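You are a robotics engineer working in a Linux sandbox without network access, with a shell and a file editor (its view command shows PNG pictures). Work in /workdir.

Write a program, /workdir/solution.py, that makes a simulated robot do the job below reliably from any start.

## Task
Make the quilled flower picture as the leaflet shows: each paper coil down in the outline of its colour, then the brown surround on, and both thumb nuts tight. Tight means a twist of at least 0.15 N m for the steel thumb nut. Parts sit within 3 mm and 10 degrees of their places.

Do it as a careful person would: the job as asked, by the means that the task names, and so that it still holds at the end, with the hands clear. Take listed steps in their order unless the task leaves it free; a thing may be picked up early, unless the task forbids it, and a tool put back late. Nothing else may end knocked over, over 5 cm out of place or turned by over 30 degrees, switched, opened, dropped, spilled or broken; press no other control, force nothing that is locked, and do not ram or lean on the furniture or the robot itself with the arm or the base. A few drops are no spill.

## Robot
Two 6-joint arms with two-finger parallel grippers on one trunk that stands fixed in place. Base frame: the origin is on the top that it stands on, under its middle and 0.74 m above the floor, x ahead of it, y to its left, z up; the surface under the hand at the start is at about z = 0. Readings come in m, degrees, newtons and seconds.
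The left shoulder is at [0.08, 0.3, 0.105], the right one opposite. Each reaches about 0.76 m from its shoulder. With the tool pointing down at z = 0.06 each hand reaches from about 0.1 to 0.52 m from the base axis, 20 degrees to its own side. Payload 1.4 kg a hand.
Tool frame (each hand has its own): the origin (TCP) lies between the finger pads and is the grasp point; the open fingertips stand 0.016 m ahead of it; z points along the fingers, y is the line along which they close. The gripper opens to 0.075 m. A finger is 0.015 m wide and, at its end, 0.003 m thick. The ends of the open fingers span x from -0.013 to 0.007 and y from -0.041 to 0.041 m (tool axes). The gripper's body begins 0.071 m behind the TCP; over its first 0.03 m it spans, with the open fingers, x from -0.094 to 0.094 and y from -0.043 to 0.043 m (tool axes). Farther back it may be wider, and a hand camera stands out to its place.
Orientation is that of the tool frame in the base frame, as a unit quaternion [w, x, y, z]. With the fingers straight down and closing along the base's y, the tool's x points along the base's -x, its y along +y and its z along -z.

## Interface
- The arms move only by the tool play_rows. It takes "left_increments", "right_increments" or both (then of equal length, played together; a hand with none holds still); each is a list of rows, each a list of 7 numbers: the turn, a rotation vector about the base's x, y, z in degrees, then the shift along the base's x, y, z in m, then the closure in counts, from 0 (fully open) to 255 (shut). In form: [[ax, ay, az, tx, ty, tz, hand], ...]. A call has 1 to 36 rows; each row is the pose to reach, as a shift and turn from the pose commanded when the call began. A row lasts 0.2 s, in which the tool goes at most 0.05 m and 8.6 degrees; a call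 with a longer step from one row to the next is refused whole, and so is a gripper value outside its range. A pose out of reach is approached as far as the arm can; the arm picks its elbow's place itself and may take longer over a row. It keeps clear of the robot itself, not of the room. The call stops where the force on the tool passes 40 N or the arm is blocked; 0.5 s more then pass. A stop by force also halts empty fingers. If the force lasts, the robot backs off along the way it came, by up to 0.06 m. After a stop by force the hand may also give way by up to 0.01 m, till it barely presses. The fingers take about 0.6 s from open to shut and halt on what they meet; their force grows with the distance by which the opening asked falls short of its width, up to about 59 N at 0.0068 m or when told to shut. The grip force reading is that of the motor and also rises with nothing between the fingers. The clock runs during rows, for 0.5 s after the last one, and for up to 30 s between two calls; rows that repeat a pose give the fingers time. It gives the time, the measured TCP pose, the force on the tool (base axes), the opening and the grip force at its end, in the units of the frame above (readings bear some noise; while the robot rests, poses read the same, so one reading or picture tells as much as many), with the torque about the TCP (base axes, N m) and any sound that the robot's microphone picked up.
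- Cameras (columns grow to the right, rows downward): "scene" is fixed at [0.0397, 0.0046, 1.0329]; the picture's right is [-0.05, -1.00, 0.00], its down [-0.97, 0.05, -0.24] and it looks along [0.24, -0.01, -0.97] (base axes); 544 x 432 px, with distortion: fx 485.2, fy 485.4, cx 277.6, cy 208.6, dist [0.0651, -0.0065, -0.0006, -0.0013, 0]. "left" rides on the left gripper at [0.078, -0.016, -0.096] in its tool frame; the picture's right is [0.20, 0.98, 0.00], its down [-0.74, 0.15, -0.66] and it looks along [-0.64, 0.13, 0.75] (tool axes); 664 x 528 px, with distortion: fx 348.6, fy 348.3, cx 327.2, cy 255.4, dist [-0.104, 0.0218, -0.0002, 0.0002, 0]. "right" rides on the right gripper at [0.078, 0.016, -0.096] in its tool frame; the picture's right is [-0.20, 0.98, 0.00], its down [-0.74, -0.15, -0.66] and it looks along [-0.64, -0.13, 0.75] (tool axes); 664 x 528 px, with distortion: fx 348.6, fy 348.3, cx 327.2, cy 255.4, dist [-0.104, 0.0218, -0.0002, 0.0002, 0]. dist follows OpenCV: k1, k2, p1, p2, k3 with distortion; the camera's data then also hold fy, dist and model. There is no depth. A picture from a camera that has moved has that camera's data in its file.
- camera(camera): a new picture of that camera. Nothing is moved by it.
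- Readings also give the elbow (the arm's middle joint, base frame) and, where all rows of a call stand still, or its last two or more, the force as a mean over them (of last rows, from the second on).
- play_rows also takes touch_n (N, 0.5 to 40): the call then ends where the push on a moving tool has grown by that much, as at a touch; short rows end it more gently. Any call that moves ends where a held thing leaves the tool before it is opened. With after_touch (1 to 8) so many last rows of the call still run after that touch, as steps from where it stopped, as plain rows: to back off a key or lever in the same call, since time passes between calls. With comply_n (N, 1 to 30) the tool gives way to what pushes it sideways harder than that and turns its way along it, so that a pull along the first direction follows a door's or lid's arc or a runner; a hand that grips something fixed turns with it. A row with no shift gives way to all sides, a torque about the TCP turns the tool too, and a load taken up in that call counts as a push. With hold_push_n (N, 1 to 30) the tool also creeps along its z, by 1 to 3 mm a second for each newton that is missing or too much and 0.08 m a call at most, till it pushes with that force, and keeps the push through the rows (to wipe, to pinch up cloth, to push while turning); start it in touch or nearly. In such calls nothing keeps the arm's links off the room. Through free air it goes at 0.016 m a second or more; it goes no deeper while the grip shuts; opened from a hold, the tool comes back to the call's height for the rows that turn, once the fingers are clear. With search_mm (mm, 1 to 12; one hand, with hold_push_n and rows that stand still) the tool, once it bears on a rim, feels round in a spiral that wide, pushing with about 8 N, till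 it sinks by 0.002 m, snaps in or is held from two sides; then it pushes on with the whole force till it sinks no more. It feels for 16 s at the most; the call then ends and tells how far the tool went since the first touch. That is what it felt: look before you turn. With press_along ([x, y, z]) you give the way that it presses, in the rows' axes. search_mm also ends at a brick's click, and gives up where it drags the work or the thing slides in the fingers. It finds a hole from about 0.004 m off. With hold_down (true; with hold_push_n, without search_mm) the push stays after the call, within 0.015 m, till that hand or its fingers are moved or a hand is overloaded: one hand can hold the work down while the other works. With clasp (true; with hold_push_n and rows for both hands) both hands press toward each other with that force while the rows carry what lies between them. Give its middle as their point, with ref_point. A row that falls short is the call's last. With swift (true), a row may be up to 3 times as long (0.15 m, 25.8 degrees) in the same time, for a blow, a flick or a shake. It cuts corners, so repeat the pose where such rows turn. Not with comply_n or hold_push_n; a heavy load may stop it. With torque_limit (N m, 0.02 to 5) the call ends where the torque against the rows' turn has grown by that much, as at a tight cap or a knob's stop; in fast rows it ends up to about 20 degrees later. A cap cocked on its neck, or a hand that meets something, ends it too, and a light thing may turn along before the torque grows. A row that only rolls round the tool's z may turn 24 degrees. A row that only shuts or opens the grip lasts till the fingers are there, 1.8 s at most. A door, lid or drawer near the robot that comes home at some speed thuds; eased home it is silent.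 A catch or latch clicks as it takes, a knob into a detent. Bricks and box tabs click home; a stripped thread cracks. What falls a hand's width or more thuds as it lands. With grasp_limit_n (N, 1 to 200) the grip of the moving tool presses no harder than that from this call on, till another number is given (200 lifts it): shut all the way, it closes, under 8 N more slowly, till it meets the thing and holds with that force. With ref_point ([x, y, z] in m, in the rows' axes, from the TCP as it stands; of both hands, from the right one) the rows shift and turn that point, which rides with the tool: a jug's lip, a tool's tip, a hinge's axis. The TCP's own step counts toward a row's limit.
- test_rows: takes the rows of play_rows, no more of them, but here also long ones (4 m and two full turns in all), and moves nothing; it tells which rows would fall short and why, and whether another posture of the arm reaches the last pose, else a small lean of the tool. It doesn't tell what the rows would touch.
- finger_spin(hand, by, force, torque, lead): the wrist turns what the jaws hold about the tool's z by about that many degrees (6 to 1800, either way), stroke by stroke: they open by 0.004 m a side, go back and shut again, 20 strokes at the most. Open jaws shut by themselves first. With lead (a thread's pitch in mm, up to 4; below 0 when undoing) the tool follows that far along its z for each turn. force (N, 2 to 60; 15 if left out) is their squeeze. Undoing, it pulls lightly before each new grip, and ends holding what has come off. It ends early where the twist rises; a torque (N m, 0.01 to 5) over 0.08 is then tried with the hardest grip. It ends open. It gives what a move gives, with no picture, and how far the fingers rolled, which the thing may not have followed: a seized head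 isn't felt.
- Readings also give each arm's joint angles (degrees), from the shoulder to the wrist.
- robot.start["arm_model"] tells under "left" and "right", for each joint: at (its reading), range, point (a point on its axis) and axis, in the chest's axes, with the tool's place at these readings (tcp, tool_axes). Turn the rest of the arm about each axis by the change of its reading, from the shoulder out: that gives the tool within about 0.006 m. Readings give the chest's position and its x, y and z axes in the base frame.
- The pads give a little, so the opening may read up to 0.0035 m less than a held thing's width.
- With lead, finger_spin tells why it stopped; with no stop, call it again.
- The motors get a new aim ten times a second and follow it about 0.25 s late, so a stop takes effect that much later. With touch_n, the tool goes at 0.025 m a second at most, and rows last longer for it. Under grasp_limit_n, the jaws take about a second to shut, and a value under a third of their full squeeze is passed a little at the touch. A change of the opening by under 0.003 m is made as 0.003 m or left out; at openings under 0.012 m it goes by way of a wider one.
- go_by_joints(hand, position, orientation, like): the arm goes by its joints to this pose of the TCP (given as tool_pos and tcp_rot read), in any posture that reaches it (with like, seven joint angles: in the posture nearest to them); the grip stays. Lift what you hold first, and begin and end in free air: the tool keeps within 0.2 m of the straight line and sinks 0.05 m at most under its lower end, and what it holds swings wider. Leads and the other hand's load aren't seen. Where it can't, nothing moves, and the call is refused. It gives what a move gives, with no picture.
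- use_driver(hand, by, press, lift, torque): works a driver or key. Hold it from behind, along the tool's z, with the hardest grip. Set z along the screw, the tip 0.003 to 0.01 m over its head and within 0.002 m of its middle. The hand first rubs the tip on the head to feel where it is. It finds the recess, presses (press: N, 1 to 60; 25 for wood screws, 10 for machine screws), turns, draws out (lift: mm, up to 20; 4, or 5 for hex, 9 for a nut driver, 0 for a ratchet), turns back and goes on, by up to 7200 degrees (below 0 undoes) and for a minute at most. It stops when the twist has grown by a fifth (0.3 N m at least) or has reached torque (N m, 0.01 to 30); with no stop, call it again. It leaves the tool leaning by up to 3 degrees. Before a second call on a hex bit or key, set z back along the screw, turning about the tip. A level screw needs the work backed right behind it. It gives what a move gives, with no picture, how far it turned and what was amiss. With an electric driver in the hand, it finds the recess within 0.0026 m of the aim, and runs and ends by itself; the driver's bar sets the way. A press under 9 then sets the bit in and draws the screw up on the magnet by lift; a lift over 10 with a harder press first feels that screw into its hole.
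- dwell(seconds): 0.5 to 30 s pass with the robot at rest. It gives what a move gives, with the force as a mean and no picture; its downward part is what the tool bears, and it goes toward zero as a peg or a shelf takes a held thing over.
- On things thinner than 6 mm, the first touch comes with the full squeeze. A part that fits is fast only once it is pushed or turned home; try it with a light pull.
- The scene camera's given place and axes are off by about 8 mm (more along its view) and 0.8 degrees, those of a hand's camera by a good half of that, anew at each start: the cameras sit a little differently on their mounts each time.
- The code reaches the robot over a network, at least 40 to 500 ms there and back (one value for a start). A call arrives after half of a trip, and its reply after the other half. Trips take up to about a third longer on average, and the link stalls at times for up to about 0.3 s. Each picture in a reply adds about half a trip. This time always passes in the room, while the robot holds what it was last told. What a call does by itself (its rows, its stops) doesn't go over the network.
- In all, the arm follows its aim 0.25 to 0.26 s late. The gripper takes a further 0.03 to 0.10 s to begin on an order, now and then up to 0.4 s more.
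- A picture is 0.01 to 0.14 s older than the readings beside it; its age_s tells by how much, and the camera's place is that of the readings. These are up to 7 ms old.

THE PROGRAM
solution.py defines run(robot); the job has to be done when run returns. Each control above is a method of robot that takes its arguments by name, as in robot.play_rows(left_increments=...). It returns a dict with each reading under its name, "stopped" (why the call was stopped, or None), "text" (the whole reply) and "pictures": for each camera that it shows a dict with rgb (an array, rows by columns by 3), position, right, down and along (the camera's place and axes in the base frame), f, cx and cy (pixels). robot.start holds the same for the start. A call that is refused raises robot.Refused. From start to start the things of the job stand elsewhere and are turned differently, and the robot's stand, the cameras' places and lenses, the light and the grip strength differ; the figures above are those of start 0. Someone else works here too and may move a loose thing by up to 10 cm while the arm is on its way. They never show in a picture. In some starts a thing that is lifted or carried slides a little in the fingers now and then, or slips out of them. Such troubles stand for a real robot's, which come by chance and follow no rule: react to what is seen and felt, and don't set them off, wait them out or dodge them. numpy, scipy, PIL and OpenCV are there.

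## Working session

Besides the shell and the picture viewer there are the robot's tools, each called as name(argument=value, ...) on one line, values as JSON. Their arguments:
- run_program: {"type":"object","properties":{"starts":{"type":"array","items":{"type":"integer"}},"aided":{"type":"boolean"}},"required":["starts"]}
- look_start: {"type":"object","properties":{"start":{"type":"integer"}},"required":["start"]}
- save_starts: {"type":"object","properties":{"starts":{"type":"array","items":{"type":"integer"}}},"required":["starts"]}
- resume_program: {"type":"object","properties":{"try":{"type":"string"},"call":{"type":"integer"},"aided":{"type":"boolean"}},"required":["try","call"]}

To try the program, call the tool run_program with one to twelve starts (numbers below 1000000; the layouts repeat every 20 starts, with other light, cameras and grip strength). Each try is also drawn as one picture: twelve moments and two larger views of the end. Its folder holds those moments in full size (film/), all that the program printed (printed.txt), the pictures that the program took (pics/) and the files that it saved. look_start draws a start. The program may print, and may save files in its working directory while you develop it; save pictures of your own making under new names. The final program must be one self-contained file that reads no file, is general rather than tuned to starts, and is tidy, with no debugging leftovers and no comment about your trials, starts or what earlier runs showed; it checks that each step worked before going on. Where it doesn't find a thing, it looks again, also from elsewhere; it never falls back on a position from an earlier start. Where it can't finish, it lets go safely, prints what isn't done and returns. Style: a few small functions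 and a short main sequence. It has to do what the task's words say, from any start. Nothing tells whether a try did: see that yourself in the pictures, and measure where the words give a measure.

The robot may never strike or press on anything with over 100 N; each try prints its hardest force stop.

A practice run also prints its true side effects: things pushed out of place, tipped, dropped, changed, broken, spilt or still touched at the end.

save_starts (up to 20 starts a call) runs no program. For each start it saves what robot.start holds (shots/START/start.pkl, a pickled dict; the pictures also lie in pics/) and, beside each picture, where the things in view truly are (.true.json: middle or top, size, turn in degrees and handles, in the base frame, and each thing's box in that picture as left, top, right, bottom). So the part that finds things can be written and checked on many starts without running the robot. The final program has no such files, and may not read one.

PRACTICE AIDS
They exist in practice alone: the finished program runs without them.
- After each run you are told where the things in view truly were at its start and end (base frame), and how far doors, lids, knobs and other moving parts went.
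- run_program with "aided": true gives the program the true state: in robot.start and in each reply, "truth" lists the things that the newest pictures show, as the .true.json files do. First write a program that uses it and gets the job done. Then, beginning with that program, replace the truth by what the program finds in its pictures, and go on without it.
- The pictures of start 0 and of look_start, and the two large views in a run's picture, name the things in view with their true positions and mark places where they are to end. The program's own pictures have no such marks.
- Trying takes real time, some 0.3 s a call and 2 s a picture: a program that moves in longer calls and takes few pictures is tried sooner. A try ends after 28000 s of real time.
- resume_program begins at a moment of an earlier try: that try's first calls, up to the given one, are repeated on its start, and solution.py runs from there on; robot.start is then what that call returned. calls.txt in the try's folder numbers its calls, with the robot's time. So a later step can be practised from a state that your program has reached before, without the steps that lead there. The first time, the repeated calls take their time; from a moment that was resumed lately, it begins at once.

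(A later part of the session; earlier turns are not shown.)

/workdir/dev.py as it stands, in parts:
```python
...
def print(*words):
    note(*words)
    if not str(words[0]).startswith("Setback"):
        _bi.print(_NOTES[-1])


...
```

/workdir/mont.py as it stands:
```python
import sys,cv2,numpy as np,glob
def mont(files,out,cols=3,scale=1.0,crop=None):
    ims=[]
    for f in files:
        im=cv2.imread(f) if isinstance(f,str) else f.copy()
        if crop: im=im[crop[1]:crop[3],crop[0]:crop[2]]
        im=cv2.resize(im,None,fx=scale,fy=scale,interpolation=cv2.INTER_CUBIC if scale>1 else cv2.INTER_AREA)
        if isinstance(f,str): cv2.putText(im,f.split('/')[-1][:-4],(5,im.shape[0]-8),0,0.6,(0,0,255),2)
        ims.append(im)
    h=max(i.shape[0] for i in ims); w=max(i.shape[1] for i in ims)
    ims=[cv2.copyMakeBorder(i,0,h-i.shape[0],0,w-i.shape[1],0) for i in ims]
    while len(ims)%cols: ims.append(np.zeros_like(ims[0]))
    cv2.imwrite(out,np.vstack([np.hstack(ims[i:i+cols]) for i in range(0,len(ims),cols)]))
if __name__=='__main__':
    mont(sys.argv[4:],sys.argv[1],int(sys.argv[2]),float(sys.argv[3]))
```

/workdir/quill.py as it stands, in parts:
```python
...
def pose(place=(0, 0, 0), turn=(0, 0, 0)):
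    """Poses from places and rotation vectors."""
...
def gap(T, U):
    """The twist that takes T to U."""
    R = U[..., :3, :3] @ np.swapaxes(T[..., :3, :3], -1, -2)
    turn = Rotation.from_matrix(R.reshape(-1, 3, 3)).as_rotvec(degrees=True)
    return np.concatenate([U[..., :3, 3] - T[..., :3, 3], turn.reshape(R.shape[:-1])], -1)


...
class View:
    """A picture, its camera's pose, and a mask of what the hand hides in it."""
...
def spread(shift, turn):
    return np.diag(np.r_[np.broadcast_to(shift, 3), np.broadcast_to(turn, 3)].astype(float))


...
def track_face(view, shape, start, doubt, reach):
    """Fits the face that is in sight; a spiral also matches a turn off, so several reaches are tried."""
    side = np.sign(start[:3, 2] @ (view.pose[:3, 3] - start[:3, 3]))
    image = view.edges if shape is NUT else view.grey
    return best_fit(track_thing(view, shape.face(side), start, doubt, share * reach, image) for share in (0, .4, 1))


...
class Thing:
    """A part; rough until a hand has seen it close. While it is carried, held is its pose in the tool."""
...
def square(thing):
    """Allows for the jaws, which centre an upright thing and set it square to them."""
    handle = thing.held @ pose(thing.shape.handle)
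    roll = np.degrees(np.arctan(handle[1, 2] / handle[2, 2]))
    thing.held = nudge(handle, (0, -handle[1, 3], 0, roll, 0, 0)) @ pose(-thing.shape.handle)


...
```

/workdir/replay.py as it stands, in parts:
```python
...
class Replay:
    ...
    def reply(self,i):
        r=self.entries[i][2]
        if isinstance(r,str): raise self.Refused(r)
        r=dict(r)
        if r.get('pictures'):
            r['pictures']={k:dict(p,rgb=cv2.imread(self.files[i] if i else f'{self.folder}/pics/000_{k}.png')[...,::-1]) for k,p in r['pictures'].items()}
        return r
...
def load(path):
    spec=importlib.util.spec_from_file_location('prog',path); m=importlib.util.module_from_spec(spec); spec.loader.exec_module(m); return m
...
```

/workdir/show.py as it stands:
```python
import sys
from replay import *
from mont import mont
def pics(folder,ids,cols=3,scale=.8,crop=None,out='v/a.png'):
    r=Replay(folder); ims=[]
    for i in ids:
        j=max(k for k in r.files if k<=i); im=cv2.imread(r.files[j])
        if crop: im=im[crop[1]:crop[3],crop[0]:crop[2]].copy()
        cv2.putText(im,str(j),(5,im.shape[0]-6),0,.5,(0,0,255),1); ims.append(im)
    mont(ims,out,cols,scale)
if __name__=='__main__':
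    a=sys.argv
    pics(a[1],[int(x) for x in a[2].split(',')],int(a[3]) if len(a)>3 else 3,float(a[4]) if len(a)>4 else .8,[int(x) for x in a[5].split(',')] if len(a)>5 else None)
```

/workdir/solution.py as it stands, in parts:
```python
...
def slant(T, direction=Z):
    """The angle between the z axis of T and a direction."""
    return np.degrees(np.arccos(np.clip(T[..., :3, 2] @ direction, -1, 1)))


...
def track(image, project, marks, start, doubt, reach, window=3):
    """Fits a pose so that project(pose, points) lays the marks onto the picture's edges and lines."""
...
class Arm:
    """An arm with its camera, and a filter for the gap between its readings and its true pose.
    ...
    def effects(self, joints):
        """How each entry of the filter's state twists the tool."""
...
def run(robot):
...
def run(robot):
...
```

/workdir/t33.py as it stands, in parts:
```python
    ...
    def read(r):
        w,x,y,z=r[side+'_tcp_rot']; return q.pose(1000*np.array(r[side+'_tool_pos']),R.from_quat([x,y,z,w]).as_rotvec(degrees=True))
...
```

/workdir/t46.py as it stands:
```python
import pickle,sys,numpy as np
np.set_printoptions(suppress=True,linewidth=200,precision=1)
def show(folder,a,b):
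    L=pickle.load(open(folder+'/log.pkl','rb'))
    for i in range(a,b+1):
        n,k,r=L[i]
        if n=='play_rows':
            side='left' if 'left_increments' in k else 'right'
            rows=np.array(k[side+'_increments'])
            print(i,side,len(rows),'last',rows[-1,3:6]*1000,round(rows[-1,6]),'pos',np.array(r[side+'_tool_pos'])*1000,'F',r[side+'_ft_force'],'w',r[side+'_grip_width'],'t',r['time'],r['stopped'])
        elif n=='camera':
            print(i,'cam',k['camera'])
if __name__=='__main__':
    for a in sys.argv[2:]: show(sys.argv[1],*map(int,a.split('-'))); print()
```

```bash
cd /workdir && cat > tr.py <<'E'
import pickle,sys,numpy as np
np.set_printoptions(suppress=True,linewidth=200,precision=1)
f,a,b,name=sys.argv[1],int(sys.argv[2]),int(sys.argv[3]),sys.argv[4]
L=pickle.load(open(f+'/log.pkl','rb'))
def things(r):
    t=r.get('truth') if isinstance(r,dict) else None
    if t is None: return []
    if isinstance(t,dict): t=t.get('things',t)
    return t
T0=things(L[0][2]); 
P=[x for i in range(0,20) for x in things(L[i][2]) if x['name']=='picture panel'][0]['centre']
last=None
for i in range(a,b+1):
    n,k,r=L[i]
    if n!='camera': continue
    s=[(np.round((np.array(x['centre'])-[P[0],P[1],0])*1000).astype(int).tolist(),x.get('yaw'),x.get('tilt')) for x in things(r) if name in x['name']]
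    if s!=last: print(i,k['camera'],s)
    last=s
E
python tr.py runs/021_start204 200 345 bud; python tr.py runs/021_start204 200 345 panel;  awk -F'[][]' '$2>=225 && $2<=262' runs/021_start204/notes.txt | cut -c1-200
```

```text
201 right [([-152, -285, 9], -106.0, 0), ([178, -46, 25], 120.0, 0)]
231 scene [([178, -46, 25], 120.0, 0)]
240 right [([178, -47, 25], 120.0, 0)]
242 right [([-25, -67, 55], 119.0, 0)]
244 right [([-30, -69, 50], 119.0, 0)]
246 right [([-29, -68, 50], 119.0, 1)]
248 right [([-29, -68, 43], 119.0, 1)]
250 right [([-29, -69, 45], 119.0, 2)]
252 right [([-30, -70, 51], 119.0, 2)]
254 right [([-31, -71, 49], 119.0, 2)]
256 right [([-31, -70, 44], 119.0, 1)]
260 right [([-31, -70, 44], 119.0, 0)]
271 scene [([-152, -285, 9], -106.0, 0), ([-31, -70, 44], 119.0, 0)]
279 right [([-152, -285, 9], -106.0, 0), ([-30, -71, 44], 118.0, 0)]
281 right [([-152, -285, 9], -106.0, 0), ([-28, -69, 64], 117.0, 0)]
283 right [([-152, -285, 9], -106.0, 0), ([-27, -68, 52], 117.0, 0)]
285 right [([-152, -285, 9], -106.0, 0), ([-29, -68, 52], 117.0, 1)]
287 right [([-152, -285, 9], -106.0, 0), ([-29, -68, 44], 117.0, 0)]
291 right [([-152, -285, 9], -106.0, 0), ([-23, -66, 40], 114.0, 36)]
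317 right [([-152, -285, 9], -106.0, 0), ([-23, -66, 40], 114.0, 35)]
319 right [([-152, -285, 9], -106.0, 0), ([-75, -85, 51], 113.0, 44)]
324 right [([-152, -285, 9], -106.0, 0), ([-76, -85, 51], 113.0, 44)]
328 right [([-152, -285, 9], -106.0, 0), ([-77, -81, 51], 111.0, 29)]
336 right [([-152, -285, 9], -106.0, 0), ([-70, -68, 47], 110.0, 3)]
201 right [([0, 0, 34], -90.0, 0)]
319 right [([-45, -26, 42], -98.0, 3)]
328 right [([-45, -21, 42], -99.0, 3)]
336 right [([-35, -7, 41], -100.0, 3)]
[226]   in hand 0.98 [-0.   0.   0.1] pitched 0.98 [ 0.1 -0.1  0.6  1.2] 18.0
[226]    off 36.5 [ 0.8 -0.1  0.4] [ 0.7 -0.1  0.5] [1.3, 1.0, 2.7]
[230] inspect green True [ 1.2 -0.4 -1.1] 3.63
[235]   close 0.78 [-0.3  0.1  0.3  0.1 -0.3  2.5]
[235] teal right final [178.6 -45.9  24.5] 0 tilt 20
[240]   gripped [1.2 0.4 2.1] [ 0.5 -0.1  1.8]
[242]   in hand 0.78 [ 0.2 -0.4  1.7] pitched 0.82 [ 0.1 -0.   0.9  1.2] 17.2
[242]   slid 0.82 [-2.9 -1.1  4.2  0.   0.  -2.5]
[244]   in hand 0.84 [-0.   0.   0.4] pitched 0.84 [ 0.   0.  -0.6  0.3] 17.2
[244]    off 46.0 [-0.6 -0.5  0.4] [-0.6 -0.5  0.4] [1.5, 0.7, 0.8]
[246]   in hand 0.84 [ 0.  0. -0.] pitched 0.84 [ 0.   0.  -0.7  0.2] 17.2
[246]    off 46.0 [0.3 0.5 0.7] [0.3 0.5 0.7] [0.7, -1.0, 1.2]
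[248]   in hand 0.79 [-0.2  0.1  0.9] pitched 0.79 [ 0.2  0.  -0.5  2.3] 17.2
[248]    off 36.5 [0.8 0.9 3.5] [0.8 0.9 3.4] [0.8, -0.1, 7.0]
[248]   caught 3.04
[250]   in hand 0.69 [ 3.1 -0.  -8.3] pitched 0.68 [ 0.1  0.1 -8.   2.6] 17.2
[250]   slid 0.78 [-0.7 -0.4  5.2  0.  -0.  -0.2]
[250]    off 46.0 [ 2.5  1.5 -5.8] [ 2.5  1.5 -5.8] [0.3, -0.8, 1.5]
[252]   in hand 0.8 [-0.  -0.   0.2] pitched 0.79 [0.1 0.  0.1 1.3] 17.2
[252]    off 46.0 [ 1.  -0.   0.2] [ 1.  -0.   0.2] [-0.1, 0.1, 1.0]
[254]   in hand 0.79 [0.  0.  0.1] pitched 0.78 [0.1 0.  0.1 1.1] 17.2
[254]    off 46.0 [ 0.1 -0.7 -1.8] [ 0.1 -0.7 -1.8] [2.1, 0.9, 0.4]
[256]   in hand 0.8 [-0.  -0.  -0.1] pitched 0.79 [0.1 0.  0.2 1.2] 17.2
[256]    off 36.5 [0.6 0.1 1.9] [0.6 0.1 1.9] [0.7, -0.1, 7.0]
[260] inspect teal False [-4.2 -2.4  0.3] 0.57
[262] inspect teal False [-6.7 -1.4  1.9] 1.91
```

```bash
cd /workdir && for b in 019 021; do echo $b final $(cat runs/${b}_*/notes.txt | grep -c " final ") caught $(cat runs/${b}_*/notes.txt | grep -c " caught ") slid $(cat runs/${b}_*/notes.txt | grep -c "   slid ") insp_false $(cat runs/${b}_*/notes.txt | grep "inspect" | grep -c "False \["); done; grep "   slid " runs/021_*/notes.txt | cut -c10-150; python tr.py runs/021_start200 345 425 bud
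```

```text
019 final 134 caught 8 slid 0 insp_false 1
021 final 141 caught 8 slid 3 insp_false 10
start204/notes.txt:[242]   slid 0.82 [-2.9 -1.1  4.2  0.   0.  -2.5]
start204/notes.txt:[250]   slid 0.78 [-0.7 -0.4  5.2  0.  -0.  -0.2]
start222/notes.txt:[553]   slid 0.97 [-0.4 -0.3  8.6 -0.  -0.   0.4]
348 right [([-117, -348, 25], -88.0, 0), ([-24, -66, 37], 42.0, 0)]
354 right [([-117, -348, 24], -87.0, 0), ([-24, -66, 37], 42.0, 0)]
357 right [([-23, 66, 51], 26.0, 0), ([-24, -66, 37], 42.0, 0)]
359 right [([-23, 69, 46], 27.0, 1), ([-24, -66, 37], 42.0, 0)]
361 right [([-22, 68, 44], 27.0, 2), ([-24, -66, 37], 42.0, 0)]
363 right [([-22, 67, 44], 27.0, 2), ([-24, -66, 37], 42.0, 0)]
365 right [([-25, 65, 39], 24.0, 18), ([-24, -66, 37], 42.0, 0)]
374 left [([-25, 64, 40], 9.0, 49), ([-24, -66, 37], 42.0, 0)]
412 left [([-25, 65, 40], -5.0, 64), ([-24, -67, 37], 42.0, 0)]
418 left [([-292, 63, 9], 12.0, 90), ([-24, -67, 37], 42.0, 0)]
```

```bash
cd /workdir && for f in runs/019_*/notes.txt runs/021_*/notes.txt; do awk -v F=$f '/ final /{c=$2; s=$3; t=$NF} / caught /{print F, $1, c, s, "tilt", t, $3}' $f; done | cut -c6-
```

```text
019_start15/notes.txt [463] steel left tilt 0 1.7
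019_start15/notes.txt [473] steel left tilt 0 -0.17
019_start15/notes.txt [483] steel left tilt 0 0.12
019_start15/notes.txt [493] steel left tilt 0 -0.05
019_start15/notes.txt [503] steel left tilt 0 -0.13
019_start17/notes.txt [277] teal right tilt 10 1.44
019_start17/notes.txt [287] teal right tilt 10 -2.56
019_start19/notes.txt [260] green left tilt 20 2.94
021_start200/notes.txt [333] teal left tilt 20 1.19
021_start200/notes.txt [365] teal right tilt 20 0.06
021_start204/notes.txt [248] teal right tilt 20 3.04
021_start206/notes.txt [224] blue left tilt 0 -0.62
021_start206/notes.txt [230] blue left tilt 0 1.86
021_start206/notes.txt [236] blue left tilt 0 1.49
021_start206/notes.txt [242] blue left tilt 0 -0.93
021_start206/notes.txt [246] blue left tilt 0 1.1
```

```bash
cd /workdir && cat > t78.py <<'E'
import pickle,sys,re,glob,numpy as np
np.set_printoptions(suppress=True,linewidth=200,precision=1)
sys.path.insert(0,'.')
import quill as q
def things(r):
    t=r.get('truth') if isinstance(r,dict) else None
    if t is None: return []
    if isinstance(t,dict): t=t.get('things',t)
    return t
rows=[]
for f in sorted(glob.glob('runs/019_*')+glob.glob('runs/021_*')):
    L=pickle.load(open(f+'/log.pkl','rb')); cur=None
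    for l in open(f+'/notes.txt'):
        m=re.match(r'\[(\d+)\] (\w+) (left|right) (final|relay) \[(.*)\] (\d+) tilt (-?\d+)',l)
        if m:
            cur=dict(f=f,i=int(m[1]),c=m[2],side=m[3],p=np.array(m[5].split(),float),tilt=int(m[7]),e=[],caught=0) if m[4]=='final' and m[2]!='steel' else None
            if cur: rows.append(cur)
        if 'caught' in l and cur: cur['caught']=1
        if 'inspect' in l: cur=None
        m=re.match(r'\[(\d+)\]    off 46.0 \[(.*?)\] \[(.*?)\]',l)
        if m and cur and not cur['caught']:
            i=int(m[1]); off=(np.array(m[2].split(),float)+np.array(m[3].split(),float))/2
            T=things(L[i][2]); P=[x for x in T if x['name']=='picture panel']
            C=[x for x in T if 'coil' in x['name'] and x['centre'][2]>.040 and x['centre'][2]<.06]
            if not P or len(C)!=1: continue
            P=P[0]; a=np.radians(P['yaw']+90); R=np.array([[np.cos(a),np.sin(a)],[-np.sin(a),np.cos(a)]])
            c=np.array(C[0]['centre'])*1000; xy=R@(c[:2]-np.array(P['centre'][:2])*1000)
            pl=min(q.FLOWER,key=lambda p:np.linalg.norm(p.pose[:2,3]-xy))
            true=np.r_[xy-pl.pose[:2,3],c[2]-46]
            al=np.array(L[i][2]['pictures'][cur['side']]['along'])[:2]; al/=np.linalg.norm(al)
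            e=true-off
            cur['e'].append([e[:2]@al,e[:2]@[-al[1],al[0]],e[2]]); cur['last']=(off,true)
rows=[r for r in rows if r['e']]
E=np.array([np.mean(r['e'],0) for r in rows]); t=np.array([r['tilt'] for r in rows])
print(len(rows))
for k in np.unique(t): print('tilt',k,(t==k).sum(),'mean',E[t==k].mean(0).round(2).tolist(),'sd',E[t==k].std(0).round(2).tolist())
for c in 'yellow orange red blue purple pink green teal'.split():
    s=np.array([r['c']==c for r in rows]); print(c,s.sum(),E[s].mean(0).round(2).tolist(),E[s].std(0).round(2).tolist())
z=np.array([r['p'][2] for r in rows])
for s in z<12,z>=12: print('table' if s[z.argmin()] else 'board',s.sum(),E[s].mean(0).round(2).tolist(),E[s].std(0).round(2).tolist())
for r,e in zip(rows,E):
    if r['caught'] or abs(e[2])>1.3 or np.linalg.norm(e[:2])>1.5: print(r['f'][5:],r['i'],r['c'],r['side'],r['p'],r['tilt'],'err',e,'last',*r['last'],'CAUGHT'*r['caught'])
E
python t78.py
```

```text
231
tilt 0 150 mean [0.04, 0.03, -0.04] sd [0.66, 0.33, 0.75]
tilt 10 43 mean [-0.04, 0.01, -0.03] sd [0.51, 0.35, 0.61]
tilt 20 38 mean [-0.49, -0.05, 0.13] sd [1.04, 0.35, 0.74]
yellow 23 [0.05, 0.04, -0.05] [0.47, 0.28, 0.42]
orange 23 [0.07, -0.04, -0.26] [0.3, 0.24, 0.44]
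red 23 [-0.04, 0.03, -0.15] [0.32, 0.24, 0.26]
blue 24 [0.2, 0.02, -0.56] [0.63, 0.5, 0.56]
purple 23 [0.04, 0.12, 0.19] [0.3, 0.22, 0.34]
pink 23 [0.05, -0.12, 0.03] [0.51, 0.27, 0.33]
green 46 [-0.18, -0.05, 0.13] [0.73, 0.41, 0.67]
teal 46 [-0.3, 0.1, 0.22] [1.21, 0.31, 1.18]
table 25 [0.12, 0.06, -0.09] [0.39, 0.28, 0.41]
board 206 [-0.08, 0.01, -0.0] [0.77, 0.35, 0.75]
019_start17 260 teal right [-106.  -296.7   24.5] 10 err [ 2.1 -0.5 -2.8] last [0.1 0.8 0.8] [-1.7  1.9 -2. ] CAUGHT
019_start19 177 blue left [-82.6  74.1  36.5] 0 err [ 1.9  0.6 -2. ] last [-0.1  0.5  0.1] [ 0.2 -1.5 -2. ] 
019_start19 249 green left [182.5  79.8  24.5] 20 err [-1.6 -0.6  1.5] last [-0.2 -0.2 -1.5] [-1.5  1.1  0. ] CAUGHT
021_start200 320 teal left [170.5 -98.4  24.5] 20 err [-1.2  0.2  0.3] last [-0.7  0.4 -1.4] [-1.7  1.1 -1. ] CAUGHT
021_start200 350 teal right [-118.1 -349.    24.5] 20 err [ 2.2  0.2 -1.6] last [ 0.8 -0.5 -0.6] [ 2.3  0.9 -2. ] CAUGHT
021_start204 235 teal right [178.6 -45.9  24.5] 20 err [-5.6  0.3  3.5] last [0.3 0.5 0.7] [-4.7 -1.9  4. ] CAUGHT
021_start204 275 teal right [-27.8 -68.6  37.6] 0 err [-4.7  0.1  6.3] last [-0.1  0.1 -0.3] [-4.7 -1.9  6. ] 
021_start206 213 blue left [-78.6 -78.9  36.5] 0 err [-0.4 -1.8 -1.5] last [-0.1  0.  -0.5] [-1.8  0.5 -2. ] CAUGHT
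021_start212 196 green right [  44.7 -209.5   24.5] 0 err [ 2.6 -0.9 -2.2] last [-0.3 -0.3 -0.2] [-0.5  2.1 -2. ] 
021_start212 221 green right [ 165.5 -323.9   24.5] 0 err [ 1.8 -0.3 -1.6] last [-0.3 -0.6 -1.1] [ 0.5  0.9 -3. ] 
```

```bash
cd /workdir && cat > t79.py <<'E'
import sys,pickle,io,contextlib,os
os.environ['OMP_NUM_THREADS']='1'
from replay import *
cv2.setNumThreads(1)
for folder in sys.argv[1:]:
    m=load(folder+'/solution.py'); r=Replay(folder); out=[]
    pick=m.pick; track=m.track; last={}
    loc=m.Arm.locate_camera
    def loc2(self,view,landmarks,ground,start=None):
        fits=[]
        def tr(*a,**k):
            f=track(*a,**k); fits.append(f); return f
        m.track=tr; w=loc(self,view,landmarks,ground,start); m.track=track
        last.update(worked=w,fit=fits[-1] if fits else None); return w
    m.Arm.locate_camera=loc2
    def pick2(bench,arm,thing,tool,width):
        i0=r.i; pick(bench,arm,thing,tool,width)
        e=arm.effects(arm.joints); C=e@arm.covariance@e.T; f=last['fit']
        out.append(dict(i0=i0,i=r.i,sd=np.sqrt(np.diag(C)),worked=last['worked'],n=0 if f is None else f.found.sum(),share=0 if f is None else f.found.mean(),held=thing.held.copy(),tool=arm.tool,mount=arm.mount))
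    m.pick=pick2
    try:
        with contextlib.redirect_stdout(io.StringIO()): m.run(r)
    except Done: pass
    pickle.dump(out,open('pk/'+folder.split('/')[-1]+'.pkl','wb'))
E
mkdir -p pk; (python t79.py runs/021_start212 runs/019_start17 runs/021_start204 runs/021_start203 runs/021_start205 runs/021_start213 > pk/a.log 2>&1 &) ; (python t79.py runs/019_start19 runs/021_start206 runs/021_start200 runs/021_start208 runs/021_start239 > pk/b.log 2>&1 &); sleep 1; python show.py runs/021_start206 437,478,610,617 2 1
```

```text
(no output)
```

View /workdir/v/a.png

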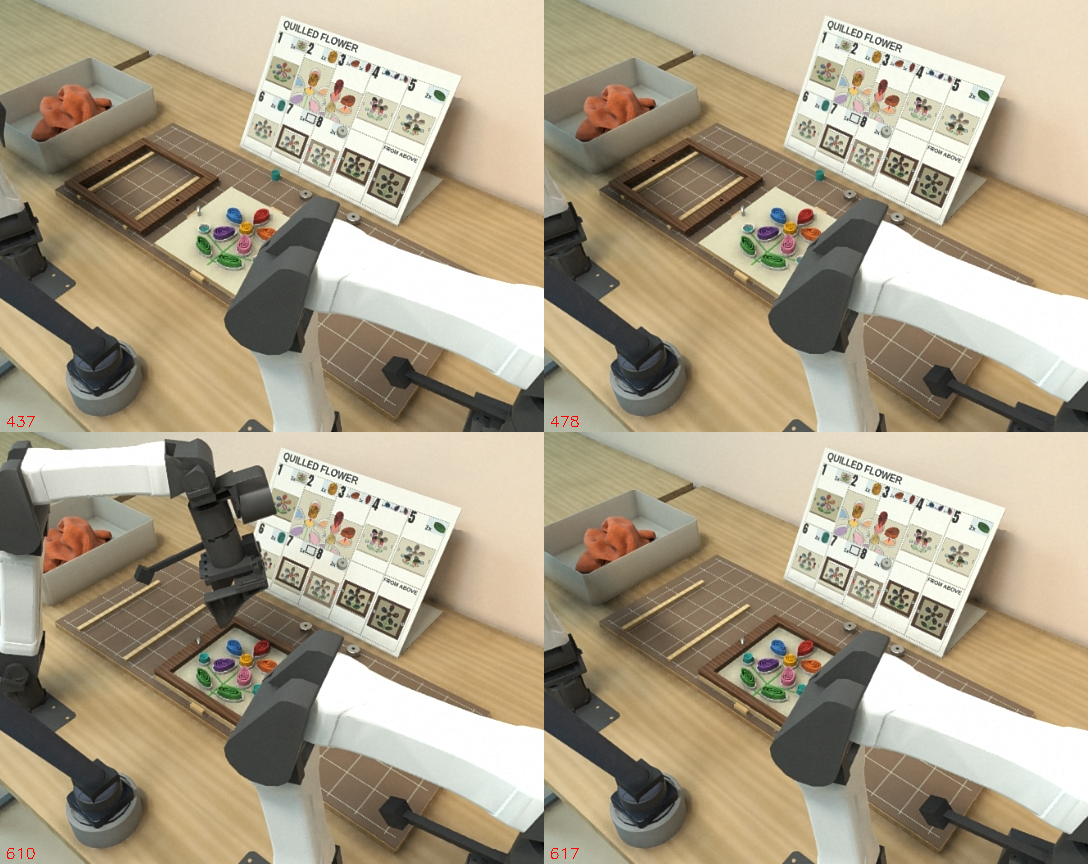

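```bash
cd /workdir && cat >> t78.py <<'E'
print()
import os
X=[]
for r,e in zip(rows,E):
    ls=[l for l in open(r['f']+'/notes.txt') if int(l[1:l.index(']')])>r['i']]
    h=[l for l in ls if 'in hand' in l][0]; g=[l for l in ls if 'gripped' in l][0]
    v=[float(x) for x in re.findall(r'-?\d+\.\d*',h)]; w=[float(x) for x in re.findall(r'-?\d+\.\d*',g)]
    p='pk/'+r['f'][5:]+'.pkl'; k=None
    if os.path.exists(p): k=[k for k in pickle.load(open(p,'rb')) if k['i0']==r['i']]
    k=k[0] if k else None
    X.append((v[0],v[1],w[2],w[5],e[2],k['sd'][2] if k else np.nan,k['n'] if k else np.nan,k['share'] if k else np.nan))
    if abs(e[2])>1.1 or abs(v[1])>1.3 or (k and k['sd'][2]>.45): print(r['f'][5:],r['i'],r['c'],r['p'],r['tilt'],'score %.2f dx %.1f gz %.1f %.1f | ez %.1f | sd %.2f n %.0f share %.2f'%X[-1])
X=np.array(X); ok=np.abs(X[:,4])<3
print(np.corrcoef(X[ok][:,:5].T)[4].round(2).tolist(), X[ok].std(0).round(2).tolist())
E
sleep 420; ls pk; python t78.py | sed -n '/^$/,$p'
```

```text
019_start17.pkl
019_start19.pkl
021_start200.pkl
021_start203.pkl
021_start204.pkl
021_start205.pkl
021_start206.pkl
021_start208.pkl
021_start212.pkl
021_start213.pkl
a.log
b.log

019_start11 54 orange [  -5.6 -369.1   24.5] 10 score 0.99 dx 3.7 gz -1.3 0.0 | ez 0.6 | sd nan n nan share nan
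019_start17 111 blue [-79.  -74.6  36.5] 0 score 0.93 dx 1.9 gz -0.5 0.1 | ez -0.9 | sd 0.07 n 400 share 0.74
019_start17 260 teal [-106.  -296.7   24.5] 10 score 0.69 dx 1.7 gz -0.3 0.1 | ez -2.8 | sd 0.07 n 188 share 0.83
019_start19 177 blue [-82.6  74.1  36.5] 0 score 0.98 dx -0.1 gz -1.2 -0.7 | ez -2.0 | sd 0.13 n 289 share 0.77
019_start19 249 green [182.5  79.8  24.5] 20 score 0.99 dx -1.2 gz -0.2 0.2 | ez 1.5 | sd 0.05 n 202 share 0.73
019_start7 73 orange [   7.7 -165.6   24.5] 0 score 0.97 dx -0.1 gz -1.3 0.0 | ez -1.2 | sd nan n nan share nan
021_start200 320 teal [170.5 -98.4  24.5] 20 score 0.87 dx -2.2 gz -1.7 -0.6 | ez 0.3 | sd 0.04 n 214 share 0.95
021_start200 350 teal [-118.1 -349.    24.5] 20 score 0.95 dx 2.6 gz -1.0 0.0 | ez -1.6 | sd 0.10 n 154 share 0.99
021_start204 235 teal [178.6 -45.9  24.5] 20 score 0.78 dx 0.2 gz 2.1 1.8 | ez 3.5 | sd 0.05 n 190 share 0.85
021_start204 275 teal [-27.8 -68.6  37.6] 0 score 0.79 dx -0.6 gz -0.8 -0.2 | ez 6.3 | sd 0.05 n 362 share 0.80
021_start205 169 blue [-80.8 -75.9  36.5] 0 score 0.99 dx 0.2 gz -0.2 0.3 | ez -1.2 | sd 0.07 n 514 share 0.88
021_start205 293 green [ 69.3 -93.3  36.5] 10 score 0.75 dx 1.1 gz 0.0 0.3 | ez -1.2 | sd 0.04 n 331 share 0.79
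021_start206 213 blue [-78.6 -78.9  36.5] 0 score 0.77 dx 1.6 gz -0.6 0.2 | ez -1.5 | sd 0.07 n 324 share 0.77
021_start212 196 green [  44.7 -209.5   24.5] 0 score 0.86 dx 1.4 gz -1.2 -0.1 | ez -2.2 | sd 0.04 n 310 share 0.92
021_start212 221 green [ 165.5 -323.9   24.5] 0 score 0.88 dx 1.6 gz -1.4 0.2 | ez -1.6 | sd 0.08 n 148 share 0.99
[0.09, -0.38, 0.06, 0.12, 1.0] [0.08, 0.51, 0.63, 0.32, 0.55, nan, nan, nan]
```

```bash
cd /workdir && cat > t80.py <<'E'
import io,contextlib
with contextlib.redirect_stdout(io.StringIO()):
    exec(open('t78.py').read())
from replay import *
q.note=lambda *a:None
R={}; Y=[]
for r,e in zip(rows,E):
    p='pk/'+r['f'][5:]+'.pkl'
    if not os.path.exists(p): continue
    k=[k for k in pickle.load(open(p,'rb')) if k['i0']==r['i']]
    if not k: continue
    k=k[0]; rp=R.setdefault(r['f'],Replay(r['f']))
    ls=[l for l in open(r['f']+'/notes.txt') if int(l[1:l.index(']')])>r['i'] and 'in hand' in l]
    i2=int(ls[0][1:ls[0].index(']')])
    th=q.Thing(r['c'],np.eye(4)); th.held=k['held']; q.square(th)
    tw=20 if th.shape.round else 4
    v=q.View(rp.reply(k['i'])['pictures'][r['side']]); v.pose=k['mount']
    f1=q.track_face(v,th.shape,th.held,q.spread((1.5,.7,0),(0,0,tw)),5)
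    v=q.View(rp.reply(i2)['pictures'][r['side']]); v.pose=k['mount']
    f2=q.track_face(v,th.shape,f1.pose,q.spread((0,.5,2),(0,0,tw)),5)
    a=q.gap(th.held,f1.pose); b=q.gap(f1.pose,f2.pose)
    Y.append((a[0],b[2],e[2],e[2]+b[2],f1.score,f2.score))
    if abs(e[2])>1 or abs(b[2])>.7 or abs(a[0])>1 or f1.score<.7: print(r['f'][5:],r['i'],r['c'],r['p'],r['tilt'],'dx %.1f slide %.1f ez %.1f -> %.1f  scores %.2f %.2f'%Y[-1])
Y=np.array(Y); ok=np.abs(Y[:,2])<3; print(len(Y),Y[ok].mean(0).round(2).tolist(),Y[ok].std(0).round(2).tolist())
E
python t80.py
```

```text
019_start17 111 blue [-79.  -74.6  36.5] 0 dx 0.2 slide 1.6 ez -0.9 -> 0.6  scores 0.94 0.73
019_start17 260 teal [-106.  -296.7   24.5] 10 dx 0.1 slide 2.0 ez -2.8 -> -0.8  scores 0.92 0.73
019_start19 177 blue [-82.6  74.1  36.5] 0 dx -0.1 slide 0.0 ez -2.0 -> -2.0  scores 0.96 0.98
019_start19 249 green [182.5  79.8  24.5] 20 dx -1.2 slide -0.0 ez 1.5 -> 1.5  scores 0.97 0.99
021_start200 320 teal [170.5 -98.4  24.5] 20 dx -2.2 slide 0.0 ez 0.3 -> 0.3  scores 0.89 0.87
021_start200 350 teal [-118.1 -349.    24.5] 20 dx -0.0 slide 3.8 ez -1.6 -> 2.2  scores 0.87 0.94
021_start203 96 blue [ 207.8 -317.8   24.5] 20 dx 0.1 slide 0.7 ez 0.1 -> 0.9  scores 0.96 0.96
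021_start204 235 teal [178.6 -45.9  24.5] 20 dx 0.1 slide -0.0 ez 3.5 -> 3.4  scores 0.75 0.78
021_start204 275 teal [-27.8 -68.6  37.6] 0 dx -0.6 slide -0.0 ez 6.3 -> 6.3  scores 0.80 0.74
021_start205 169 blue [-80.8 -75.9  36.5] 0 dx 0.2 slide -0.0 ez -1.2 -> -1.3  scores 0.99 0.99
021_start205 293 green [ 69.3 -93.3  36.5] 10 dx 0.1 slide 1.3 ez -1.2 -> 0.2  scores 0.99 0.81
021_start206 213 blue [-78.6 -78.9  36.5] 0 dx 0.1 slide 2.1 ez -1.5 -> 0.6  scores 0.74 0.73
021_start206 483 teal [196.7  71.   24.5] 20 dx -0.1 slide 0.0 ez 0.1 -> 0.1  scores 0.36 0.36
021_start212 196 green [  44.7 -209.5   24.5] 0 dx -0.4 slide 2.6 ez -2.2 -> 0.4  scores 0.97 0.93
021_start212 221 green [ 165.5 -323.9   24.5] 0 dx -0.2 slide 2.7 ez -1.6 -> 1.0  scores 0.98 0.92
021_start239 204 blue [-82.8  71.4  36.5] 0 dx -0.6 slide 0.1 ez -1.0 -> -1.0  scores 0.99 0.99
021_start239 227 purple [ 118.2 -307.7   24.5] 0 dx -0.5 slide 1.0 ez 0.2 -> 1.2  scores 0.99 0.94
111 [-0.04, 0.18, -0.1, 0.08, 0.95, 0.93] [0.35, 0.61, 0.67, 0.59, 0.08, 0.08]
```

```bash
cd /workdir && awk -F'[][]' '$2>=205 && $2<=262' runs/021_start206/notes.txt | cut -c1-150; python tr.py runs/021_start206 208 262 petal | python -c "
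import sys,re
for l in sys.stdin:
    a=eval(l[l.index('['):]); print(l.split()[0],[x for x in a if x[0][2]>37 or (x[0][0]<-60 and x[0][2]>30)])"; python show.py runs/021_start206 213,217,222,224 2 .9
```

```text
[213]   close 0.8 [-0.2 -0.3 -0.   0.1  0.1  0.7]
[213] blue left final [-78.6 -78.9  36.5] 0 tilt 0
[218]   gripped [-0.3 -0.4 -0.6] [0.6 0.3 0.2]
[220]   in hand 0.77 [1.6 1.  1.9] pitched 0.76 [ 0.2  0.1 -0.8  0.9] 22.9
[222]   in hand 0.75 [ 0.   0.  -0.1] pitched 0.73 [ 0.2  0.1 -0.9  0.8] 22.9
[222]    off 46.0 [ 0.   0.  -0.5] [-0.1  0.  -0.5] [1.1, -0.8, 0.1]
[224]   in hand 0.65 [ 1.3 -0.2  4.5] pitched 0.8 [ -3.2   0.6  -0.9 -11.8] 22.9
[224]    off 36.5 [ 0.9 -2.7 -0.6] [ 0.5 -1.7  7.2] [2.9, -1.9, 5.8]
[224]   caught -0.62
[226]   in hand 0.82 [ 2.1 -0.1  0.4] pitched 0.81 [-0.2  0.1 -0.7 -0.9] 22.9
[226]    off 46.0 [ 1.2 -0.1 -0.7] [ 1.  -0.  -0.3] [0.3, 0.5, 1.1]
[228]   in hand 0.83 [ 0.  -0.  -0.1] pitched 0.82 [-0.2  0.1 -1.  -0.8] 22.9
[228]    off 46.0 [ 0.5  0.  -0.5] [ 0.6  0.  -0.2] [-0.2, -0.2, 1.2]
[230]   in hand 0.83 [-0.2  0.2 -1. ] pitched 0.82 [-0.2  0.1 -0.7 -0.9] 22.9
[230]    off 36.5 [1.  0.2 4.7] [1.5 0.1 4. ] [2.6, -4.3, 7.3]
[230]   caught 1.86
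[232]   in hand 0.81 [ 0.8 -0.4  1.2] pitched 0.82 [ 0.4 -0.   0.5  1.6] 22.9
[232]    off 46.0 [ 1.6  1.5 -0.4] [ 1.   1.7 -0.7] [0.8, -0.5, 0.7]
[234]   in hand 0.79 [ 0.   0.  -0.2] pitched 0.82 [0.5 0.  0.3 2.1] 22.9
[234]    off 46.0 [0.3 0.6 1.2] [0.5 0.5 1.2] [0.3, -0.6, 0.8]
[236]   in hand 0.83 [-0.5  0.3 -1.7] pitched 0.83 [0.1 0.  0.  0.3] 22.9
[236]    off 36.5 [1.1 0.3 5. ] [ 2.1 -0.   4.4] [1.2, -4.8, 9.2]
[236]   caught 1.49
[238]   in hand 0.8 [ 0.7 -0.3  0.4] pitched 0.83 [ 0.7 -0.   0.7  2.8] 22.9
[238]    off 46.0 [ 0.5  1.9 -1.3] [ 0.3  1.9 -1.5] [1.8, -1.7, 0.9]
[240]   in hand 0.79 [-0.  -0.   0.1] pitched 0.82 [ 0.7 -0.   0.6  3. ] 22.9
[240]    off 46.0 [-0.1  0.3 -0.1] [-0.1  0.3 -0.1] [0.0, 0.0, 0.5]
[242]   in hand 0.78 [ 1.   0.  -0.2] pitched 0.86 [-1.9  0.1 -0.5 -8.1] 22.9
[242]    off 36.5 [ 1.2 -0.9  2.2] [ 0.7 -0.3  7.5] [-1.4, 1.0, 6.0]
[242]   caught -0.93
[244]   in hand 0.86 [-0.4  0.2 -0.2] pitched 0.84 [-0.8  0.1 -0.9 -3.6] 22.9
[244]    off 46.0 [-0.1  0.3 -1.1] [ 0.2  0.2 -0.7] [0.5, 1.1, 0.9]
[246]   in hand 0.87 [ 0.3  0.2 -1. ] pitched 0.87 [-1.7  0.1 -1.6 -8.6] 22.9
[246]    off 36.5 [0.5 1.2 5.4] [0.7 1.2 5. ] [-1.3, 1.3, 5.7]
[246]   caught 1.1
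[246] Setback: keeps catching
[255]   close 0.97 [-0.4  0.2  0.1  0.5  0.1  0.3]
[255] blue left relay [-82.5 -73.   36.3] 180 tilt 0
[260]   gripped [-0.2  0.6  0.1] [0.6 1.  0. ]
213 [([-78, -77, 37], 38.0, 180)]
218 [([-77, -78, 36], 37.0, 180)]
220 [([34, 41, 56], 63.0, 180)]
222 [([32, 41, 44], 65.0, 180)]
224 [([33, 42, 40], 65.0, 170)]
226 [([33, 42, 46], 66.0, 178)]
228 [([33, 42, 46], 66.0, 179)]
230 [([33, 42, 42], 66.0, 178)]
232 [([33, 43, 44], 66.0, 178)]
234 [([32, 41, 46], 67.0, 178)]
236 [([33, 41, 41], 67.0, 178)]
238 [([32, 43, 43], 66.0, 178)]
240 [([32, 41, 44], 66.0, 178)]
242 [([33, 42, 41], 64.0, 172)]
244 [([32, 42, 46], 66.0, 177)]
246 [([32, 42, 43], 65.0, 176)]
248 [([-83, -74, 47], 35.0, 176)]
253 [([-82, -73, 37], 35.0, 180)]
```

View /workdir/v/a.png

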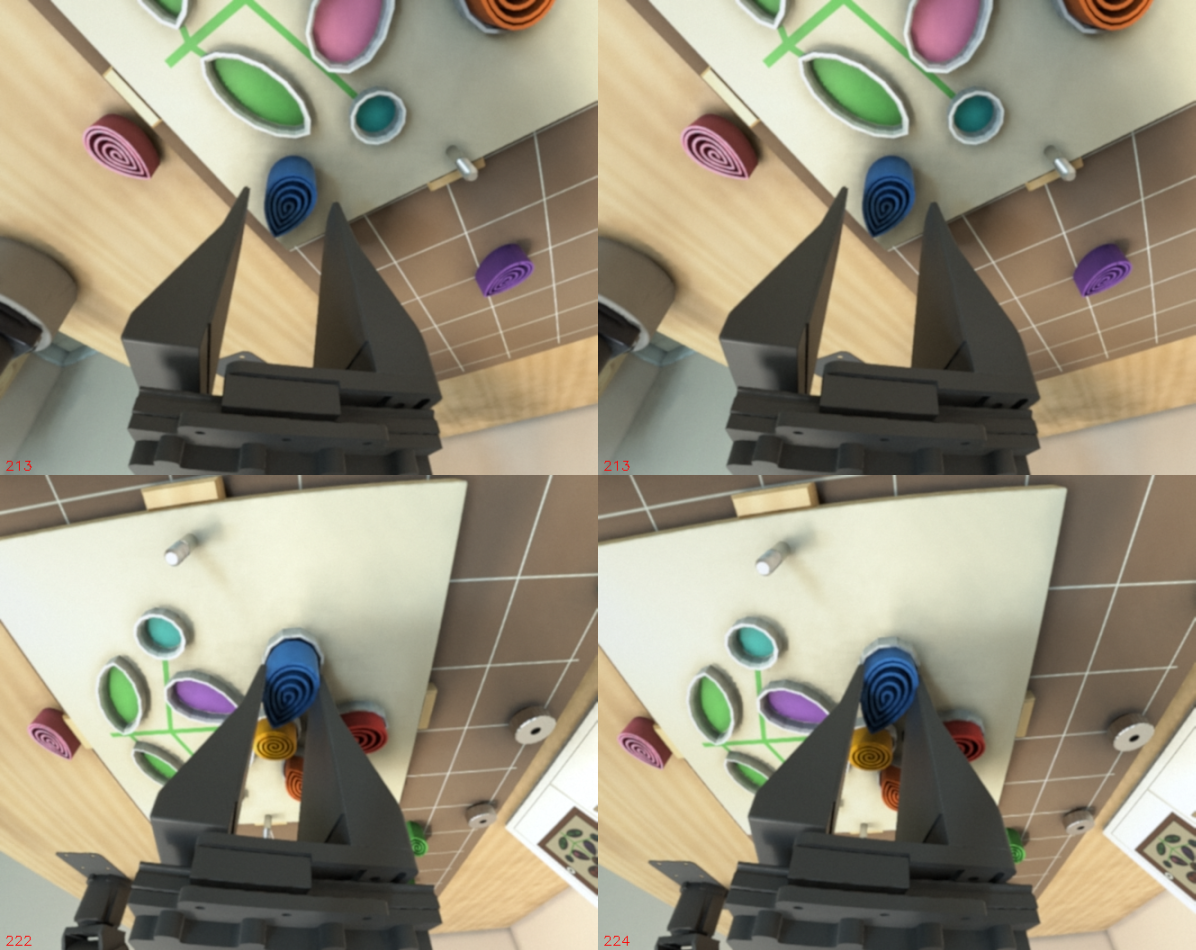

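```bash
cd /workdir && awk -F'[][]' '$2>=160 && $2<=213' runs/021_start206/notes.txt | grep -v "in hand\|off\|gripped" | cut -c1-150; python tr.py runs/021_start206 160 213 petal | python -c "
import sys,re
for l in sys.stdin:
    a=eval(l[l.index('['):]); print(l.split()[0],[x for x in a if x[2]>10])"
cat > t81.py <<'E'
from replay import *
f=sys.argv[1]; m=load(f+'/solution.py'); r=Replay(f,int(sys.argv[3]))
fs=m.fit_spiral; fa=m.fit_again
def fs2(view,shape,T,doubt,reach):
    o=fs(view,shape,T,doubt,reach)
    if r.i>=int(sys.argv[2]): sys.__stdout__.write(f'{r.i} spiral slant {m.slant(T):.0f} given {o[0].score:.2f} flipped {o[1].score:.2f}\n')
    return o
def fa2(view,shape,T,ground):
    o=fa(view,shape,T,ground)
    if r.i>=int(sys.argv[2]): sys.__stdout__.write(f'{r.i} again slant {m.slant(T):.0f} given {o.score:.2f} both {[round(x.score,2) for x in fs(view,shape,o.pose,m.spread((2,2,0),(0,0,4)),5)]}\n')
    return o
m.fit_spiral=fs2; m.fit_again=fa2
import io,contextlib
try:
    with contextlib.redirect_stdout(io.StringIO()): m.run(r)
except Done: pass
E
python t81.py runs/021_start206 160 256
```

```text
[163] inspect red True [-0.2  0.8  0.9] 1.3
[166]   flower [2.  3.4]
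[177]   close 0.39 [ 1.7  1.9 -1.3  0.6  0.6  1.7]
[181]   close 0.36 [ 1.4  1.6 -1.2  0.2  0.5  0.9]
[181] blue right relay [ 132.2 -382.2   24.8] 180 tilt 40
[196]   close 0.68 [ 1.6 -0.8  0.1 -0.5  1.4  6.5]
[196] blue right relay [ -45.7 -154.2   27.2] 89 tilt 40
[213]   close 0.8 [-0.2 -0.3 -0.   0.1  0.1  0.7]
[213] blue left final [-78.6 -78.9  36.5] 0 tilt 0
163 []
169 []
171 []
186 []
189 [([-50, -150, 39], 56.0, 72)]
194 [([-47, -153, 27], 53.0, 90)]
202 [([-80, -74, 51], 38.0, 160)]
207 [([-78, -77, 37], 38.0, 180)]
175 spiral slant 180 given 0.90 flipped 1.00
175 spiral slant 0 given 0.27 flipped 0.21
175 spiral slant 90 given 0.17 flipped 0.31
177 again slant 180 given 0.39 both [np.float64(0.4), np.float64(0.31)]
179 spiral slant 180 given 0.91 flipped 1.00
179 spiral slant 180 given 0.21 flipped 0.28
179 spiral slant 90 given -0.09 flipped 0.15
181 again slant 180 given 0.36 both [np.float64(0.35), np.float64(0.32)]
194 spiral slant 90 given 0.03 flipped 0.02
194 spiral slant 90 given 0.07 flipped 0.02
196 again slant 90 given 0.68 both [np.float64(0.69), np.float64(0.89)]
207 spiral slant 0 given 0.91 flipped 0.99
207 spiral slant 0 given 0.31 flipped 0.33
207 spiral slant 0 given 0.23 flipped 0.25
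213 again slant 0 given 0.80 both [np.float64(0.8), np.float64(0.95)]
253 spiral slant 0 given 0.43 flipped 0.91
253 spiral slant 89 given 0.03 flipped 0.01
253 spiral slant 90 given 0.03 flipped 0.01
255 again slant 180 given 0.97 both [np.float64(0.97), np.float64(0.8)]
```

```bash
cd /workdir && python - <<'E'
from replay import *
r=Replay('runs/021_start200')
print([i for i in r.files if 'scene' in r.files[i]][-12:])
E
python show.py runs/021_start200 363,365,407,412 2 .8; cp v/a.png v/b.png; for s in 212:66-74 213:414-422 ; do python t46.py runs/021_start${s%:*} ${s#*:} | cut -c1-170; done; awk -F'[][]' '$2>=55 && $2<=80' runs/021_start212/notes.txt | cut -c1-150;  awk -F'[][]' '$2>=405 && $2<=440' runs/021_start213/notes.txt | cut -c1-150
```

```text
[1203, 1206, 1207, 1253, 1302, 1351, 1400, 1449, 1498, 1565, 1614, 1663]
66 cam right
67 cam scene
68 right 20 last [-188.3 -286.7  -23.7] 0 pos [ 181.1 -286.4   68.9] F [0.3, 1.7, 1.3] w 0.0745 t 128.7 None
69 cam right
70 right 16 last [124.5  57.5  95.4] 132 pos [ 306.5 -229.3  162.8] F [-2.4, -1.5, -1.1] w 0.0374 t 134.0 None
71 right 16 last [-126.7  -41.3 -127.4] 132 pos [ 179.1 -270.6   36.9] F [0.2, -0.4, 1.6] w 0.0374 t 137.8 None
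72 cam right
73 right 5 last [ -2.9  -3.1 -18.2] 132 pos [ 177.8 -272.8   27.1] F [0.9, 1.2, 1.7] w 0.0374 t 139.2 None
74 cam scene

414 cam left
415 left 2 last [-0.2 -0.7 -3.7] 255 pos [337.1 233.8  44.6] F [-1.2, 1.0, 2.3] w 0.0233 t 816.1 None
416 left 2 last [0. 0. 0.] 145 pos [336.9 233.4  43.8] F [-0.7, 0.9, 0.2] w 0.0322 t 817.5 None
417 left 7 last [-0.6 -0.6 45.2] 145 pos [337.5 233.   89.4] F [0.5, -0.5, -1.3] w 0.0322 t 819.6 None
418 left 8 last [-15.4 -97.8  94. ] 0 pos [322.3 135.4 183.3] F [-0.4, 0.5, -1.9] w 0.0749 t 822.0 None
419 cam left
420 cam scene
421 left 19 last [-172.   268.7 -116.8] 0 pos [149.3 402.8  71.5] F [0.8, 0.0, 1.1] w 0.0749 t 829.6 None
422 cam scene

[56]   in hand 0.99 [-0.2 -0.3 -0.2] pitched 0.99 [-0.1 -0.   0.2 -0.6] 23.2
[58]   in hand 0.99 [ 0.  -0.  -0.1] pitched 0.99 [-0.1 -0.   0.3 -0.6] 23.2
[58]    off 46.0 [ 0.2 -0.8  0.7] [ 0.1 -0.8  0.6] [0.6, 1.0, 0.3]
[60]   in hand 0.99 [-0.  0. -0.] pitched 0.99 [-0.1 -0.  -0.  -0.6] 23.2
[60]    off 46.0 [ 0.6 -0.3  0.6] [ 0.6 -0.3  0.6] [-0.1, 0.7, 0.9]
[62]   in hand 0.99 [0. 0. 0.] pitched 0.99 [-0.1 -0.   0.2 -0.5] 23.2
[62]    off 36.5 [ 0.1 -0.5  0.4] [ 0.1 -0.5  0.4] [0.6, 0.9, 0.6]
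[66] inspect orange True [ 0.  -0.6  0.2] 0.46
[67]   flower [-1.2  0.7]
[72]   close 1.0 [-0.1 -0.   0.1  0.3 -0.1  0.2]
[72] red right relay [-164.2 -316.8    8.5] 0 tilt 10
[73] Setback: the right arm stopped: out of reach
[74]   flower [-0.1  0.1]
[79]   close 0.98 [-0.1 -0.   0.1  0.3 -0.1  0.1]
[79] red right relay [-164.2 -316.8    8.5] 0 tilt 10
[406]   bar 0.94 0.69 0.79 [-0.1  0. ] [0.0, -0.0, -0.21]
[406]    off 56.24 [-0.1  0.7 -0.5] [-0.1  0.7 -0.5] [-0.8, 1.1, -2.1]
[409]   bar 0.95 0.69 0.76 [0.1 0. ] [-0.0, 0.0, 0.1]
[409]    off 49.0 [-0.6 -0.5  1. ] [-0.6 -0.5  1. ] [-0.9, 0.7, -1.5]
[411]   bar 0.93 0.84 0.78 [-0. -0.] [0.0, 0.0, -0.27]
[411]    off 48.5 [-0.5 -0.2  1.5] [ 0.3 -0.2  2. ] [0.4, 0.2, -0.5]
[414]   bar 0.17 0.65 0.84 [ 0. -0.] [-0.0, 0.0, 0.16]
[414]    off 37.0 [-0.2  0.9 -0.2] [-0.9  0.9 -0.5] [1.3, -0.5, -1.0]
[419] surround 0.81 0.85 [ 0.  -0.4 34.   0.   0.   0.1]
[421] Setback: the left arm stopped: out of reach
[422]   flower [1.5 0. ]
[426]   close 0.98 [-0.4 -0.1  0.8  0.   0.  -8.2]
[426] steel left final [138.4  63.   23. ] 0 tilt 0
[430]   gripped [0.5 0.6 0.9] [0.2 0.  0.3]
[432]   in hand 0.91 [-0.1  0.2 26.4] pitched 0.91 [ 0.5  0.  -1.3  3.2] 23.3
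[434]   in hand 0.92 [0.1 0.1 4.4] pitched 0.94 [ 0.2  0.  -0.6  2.6] 23.3
[434]    off 61.5 [ 0.3 -1.   1. ] [ 0.3 -1.   1. ] [-0.7, -0.4, -0.2]
[436]   in hand 0.91 [-0.  -0.1  1.7] pitched 0.89 [ 0.3  0.  -0.4  3.2] 23.3
[436]    off 61.5 [-0.2  0.2  0.3] [-0.2  0.2  0.3] [0.7, -1.0, -0.2]
[438]   in hand 0.92 [-0.  -0.  14.3] pitched 0.91 [ 0.2 -0.  -0.2  2.5] 23.3
[438]    off 53.0 [-0.1  0.4  0.3] [-0.1  0.4  0.3] [0.8, -0.6, 2.9]
```

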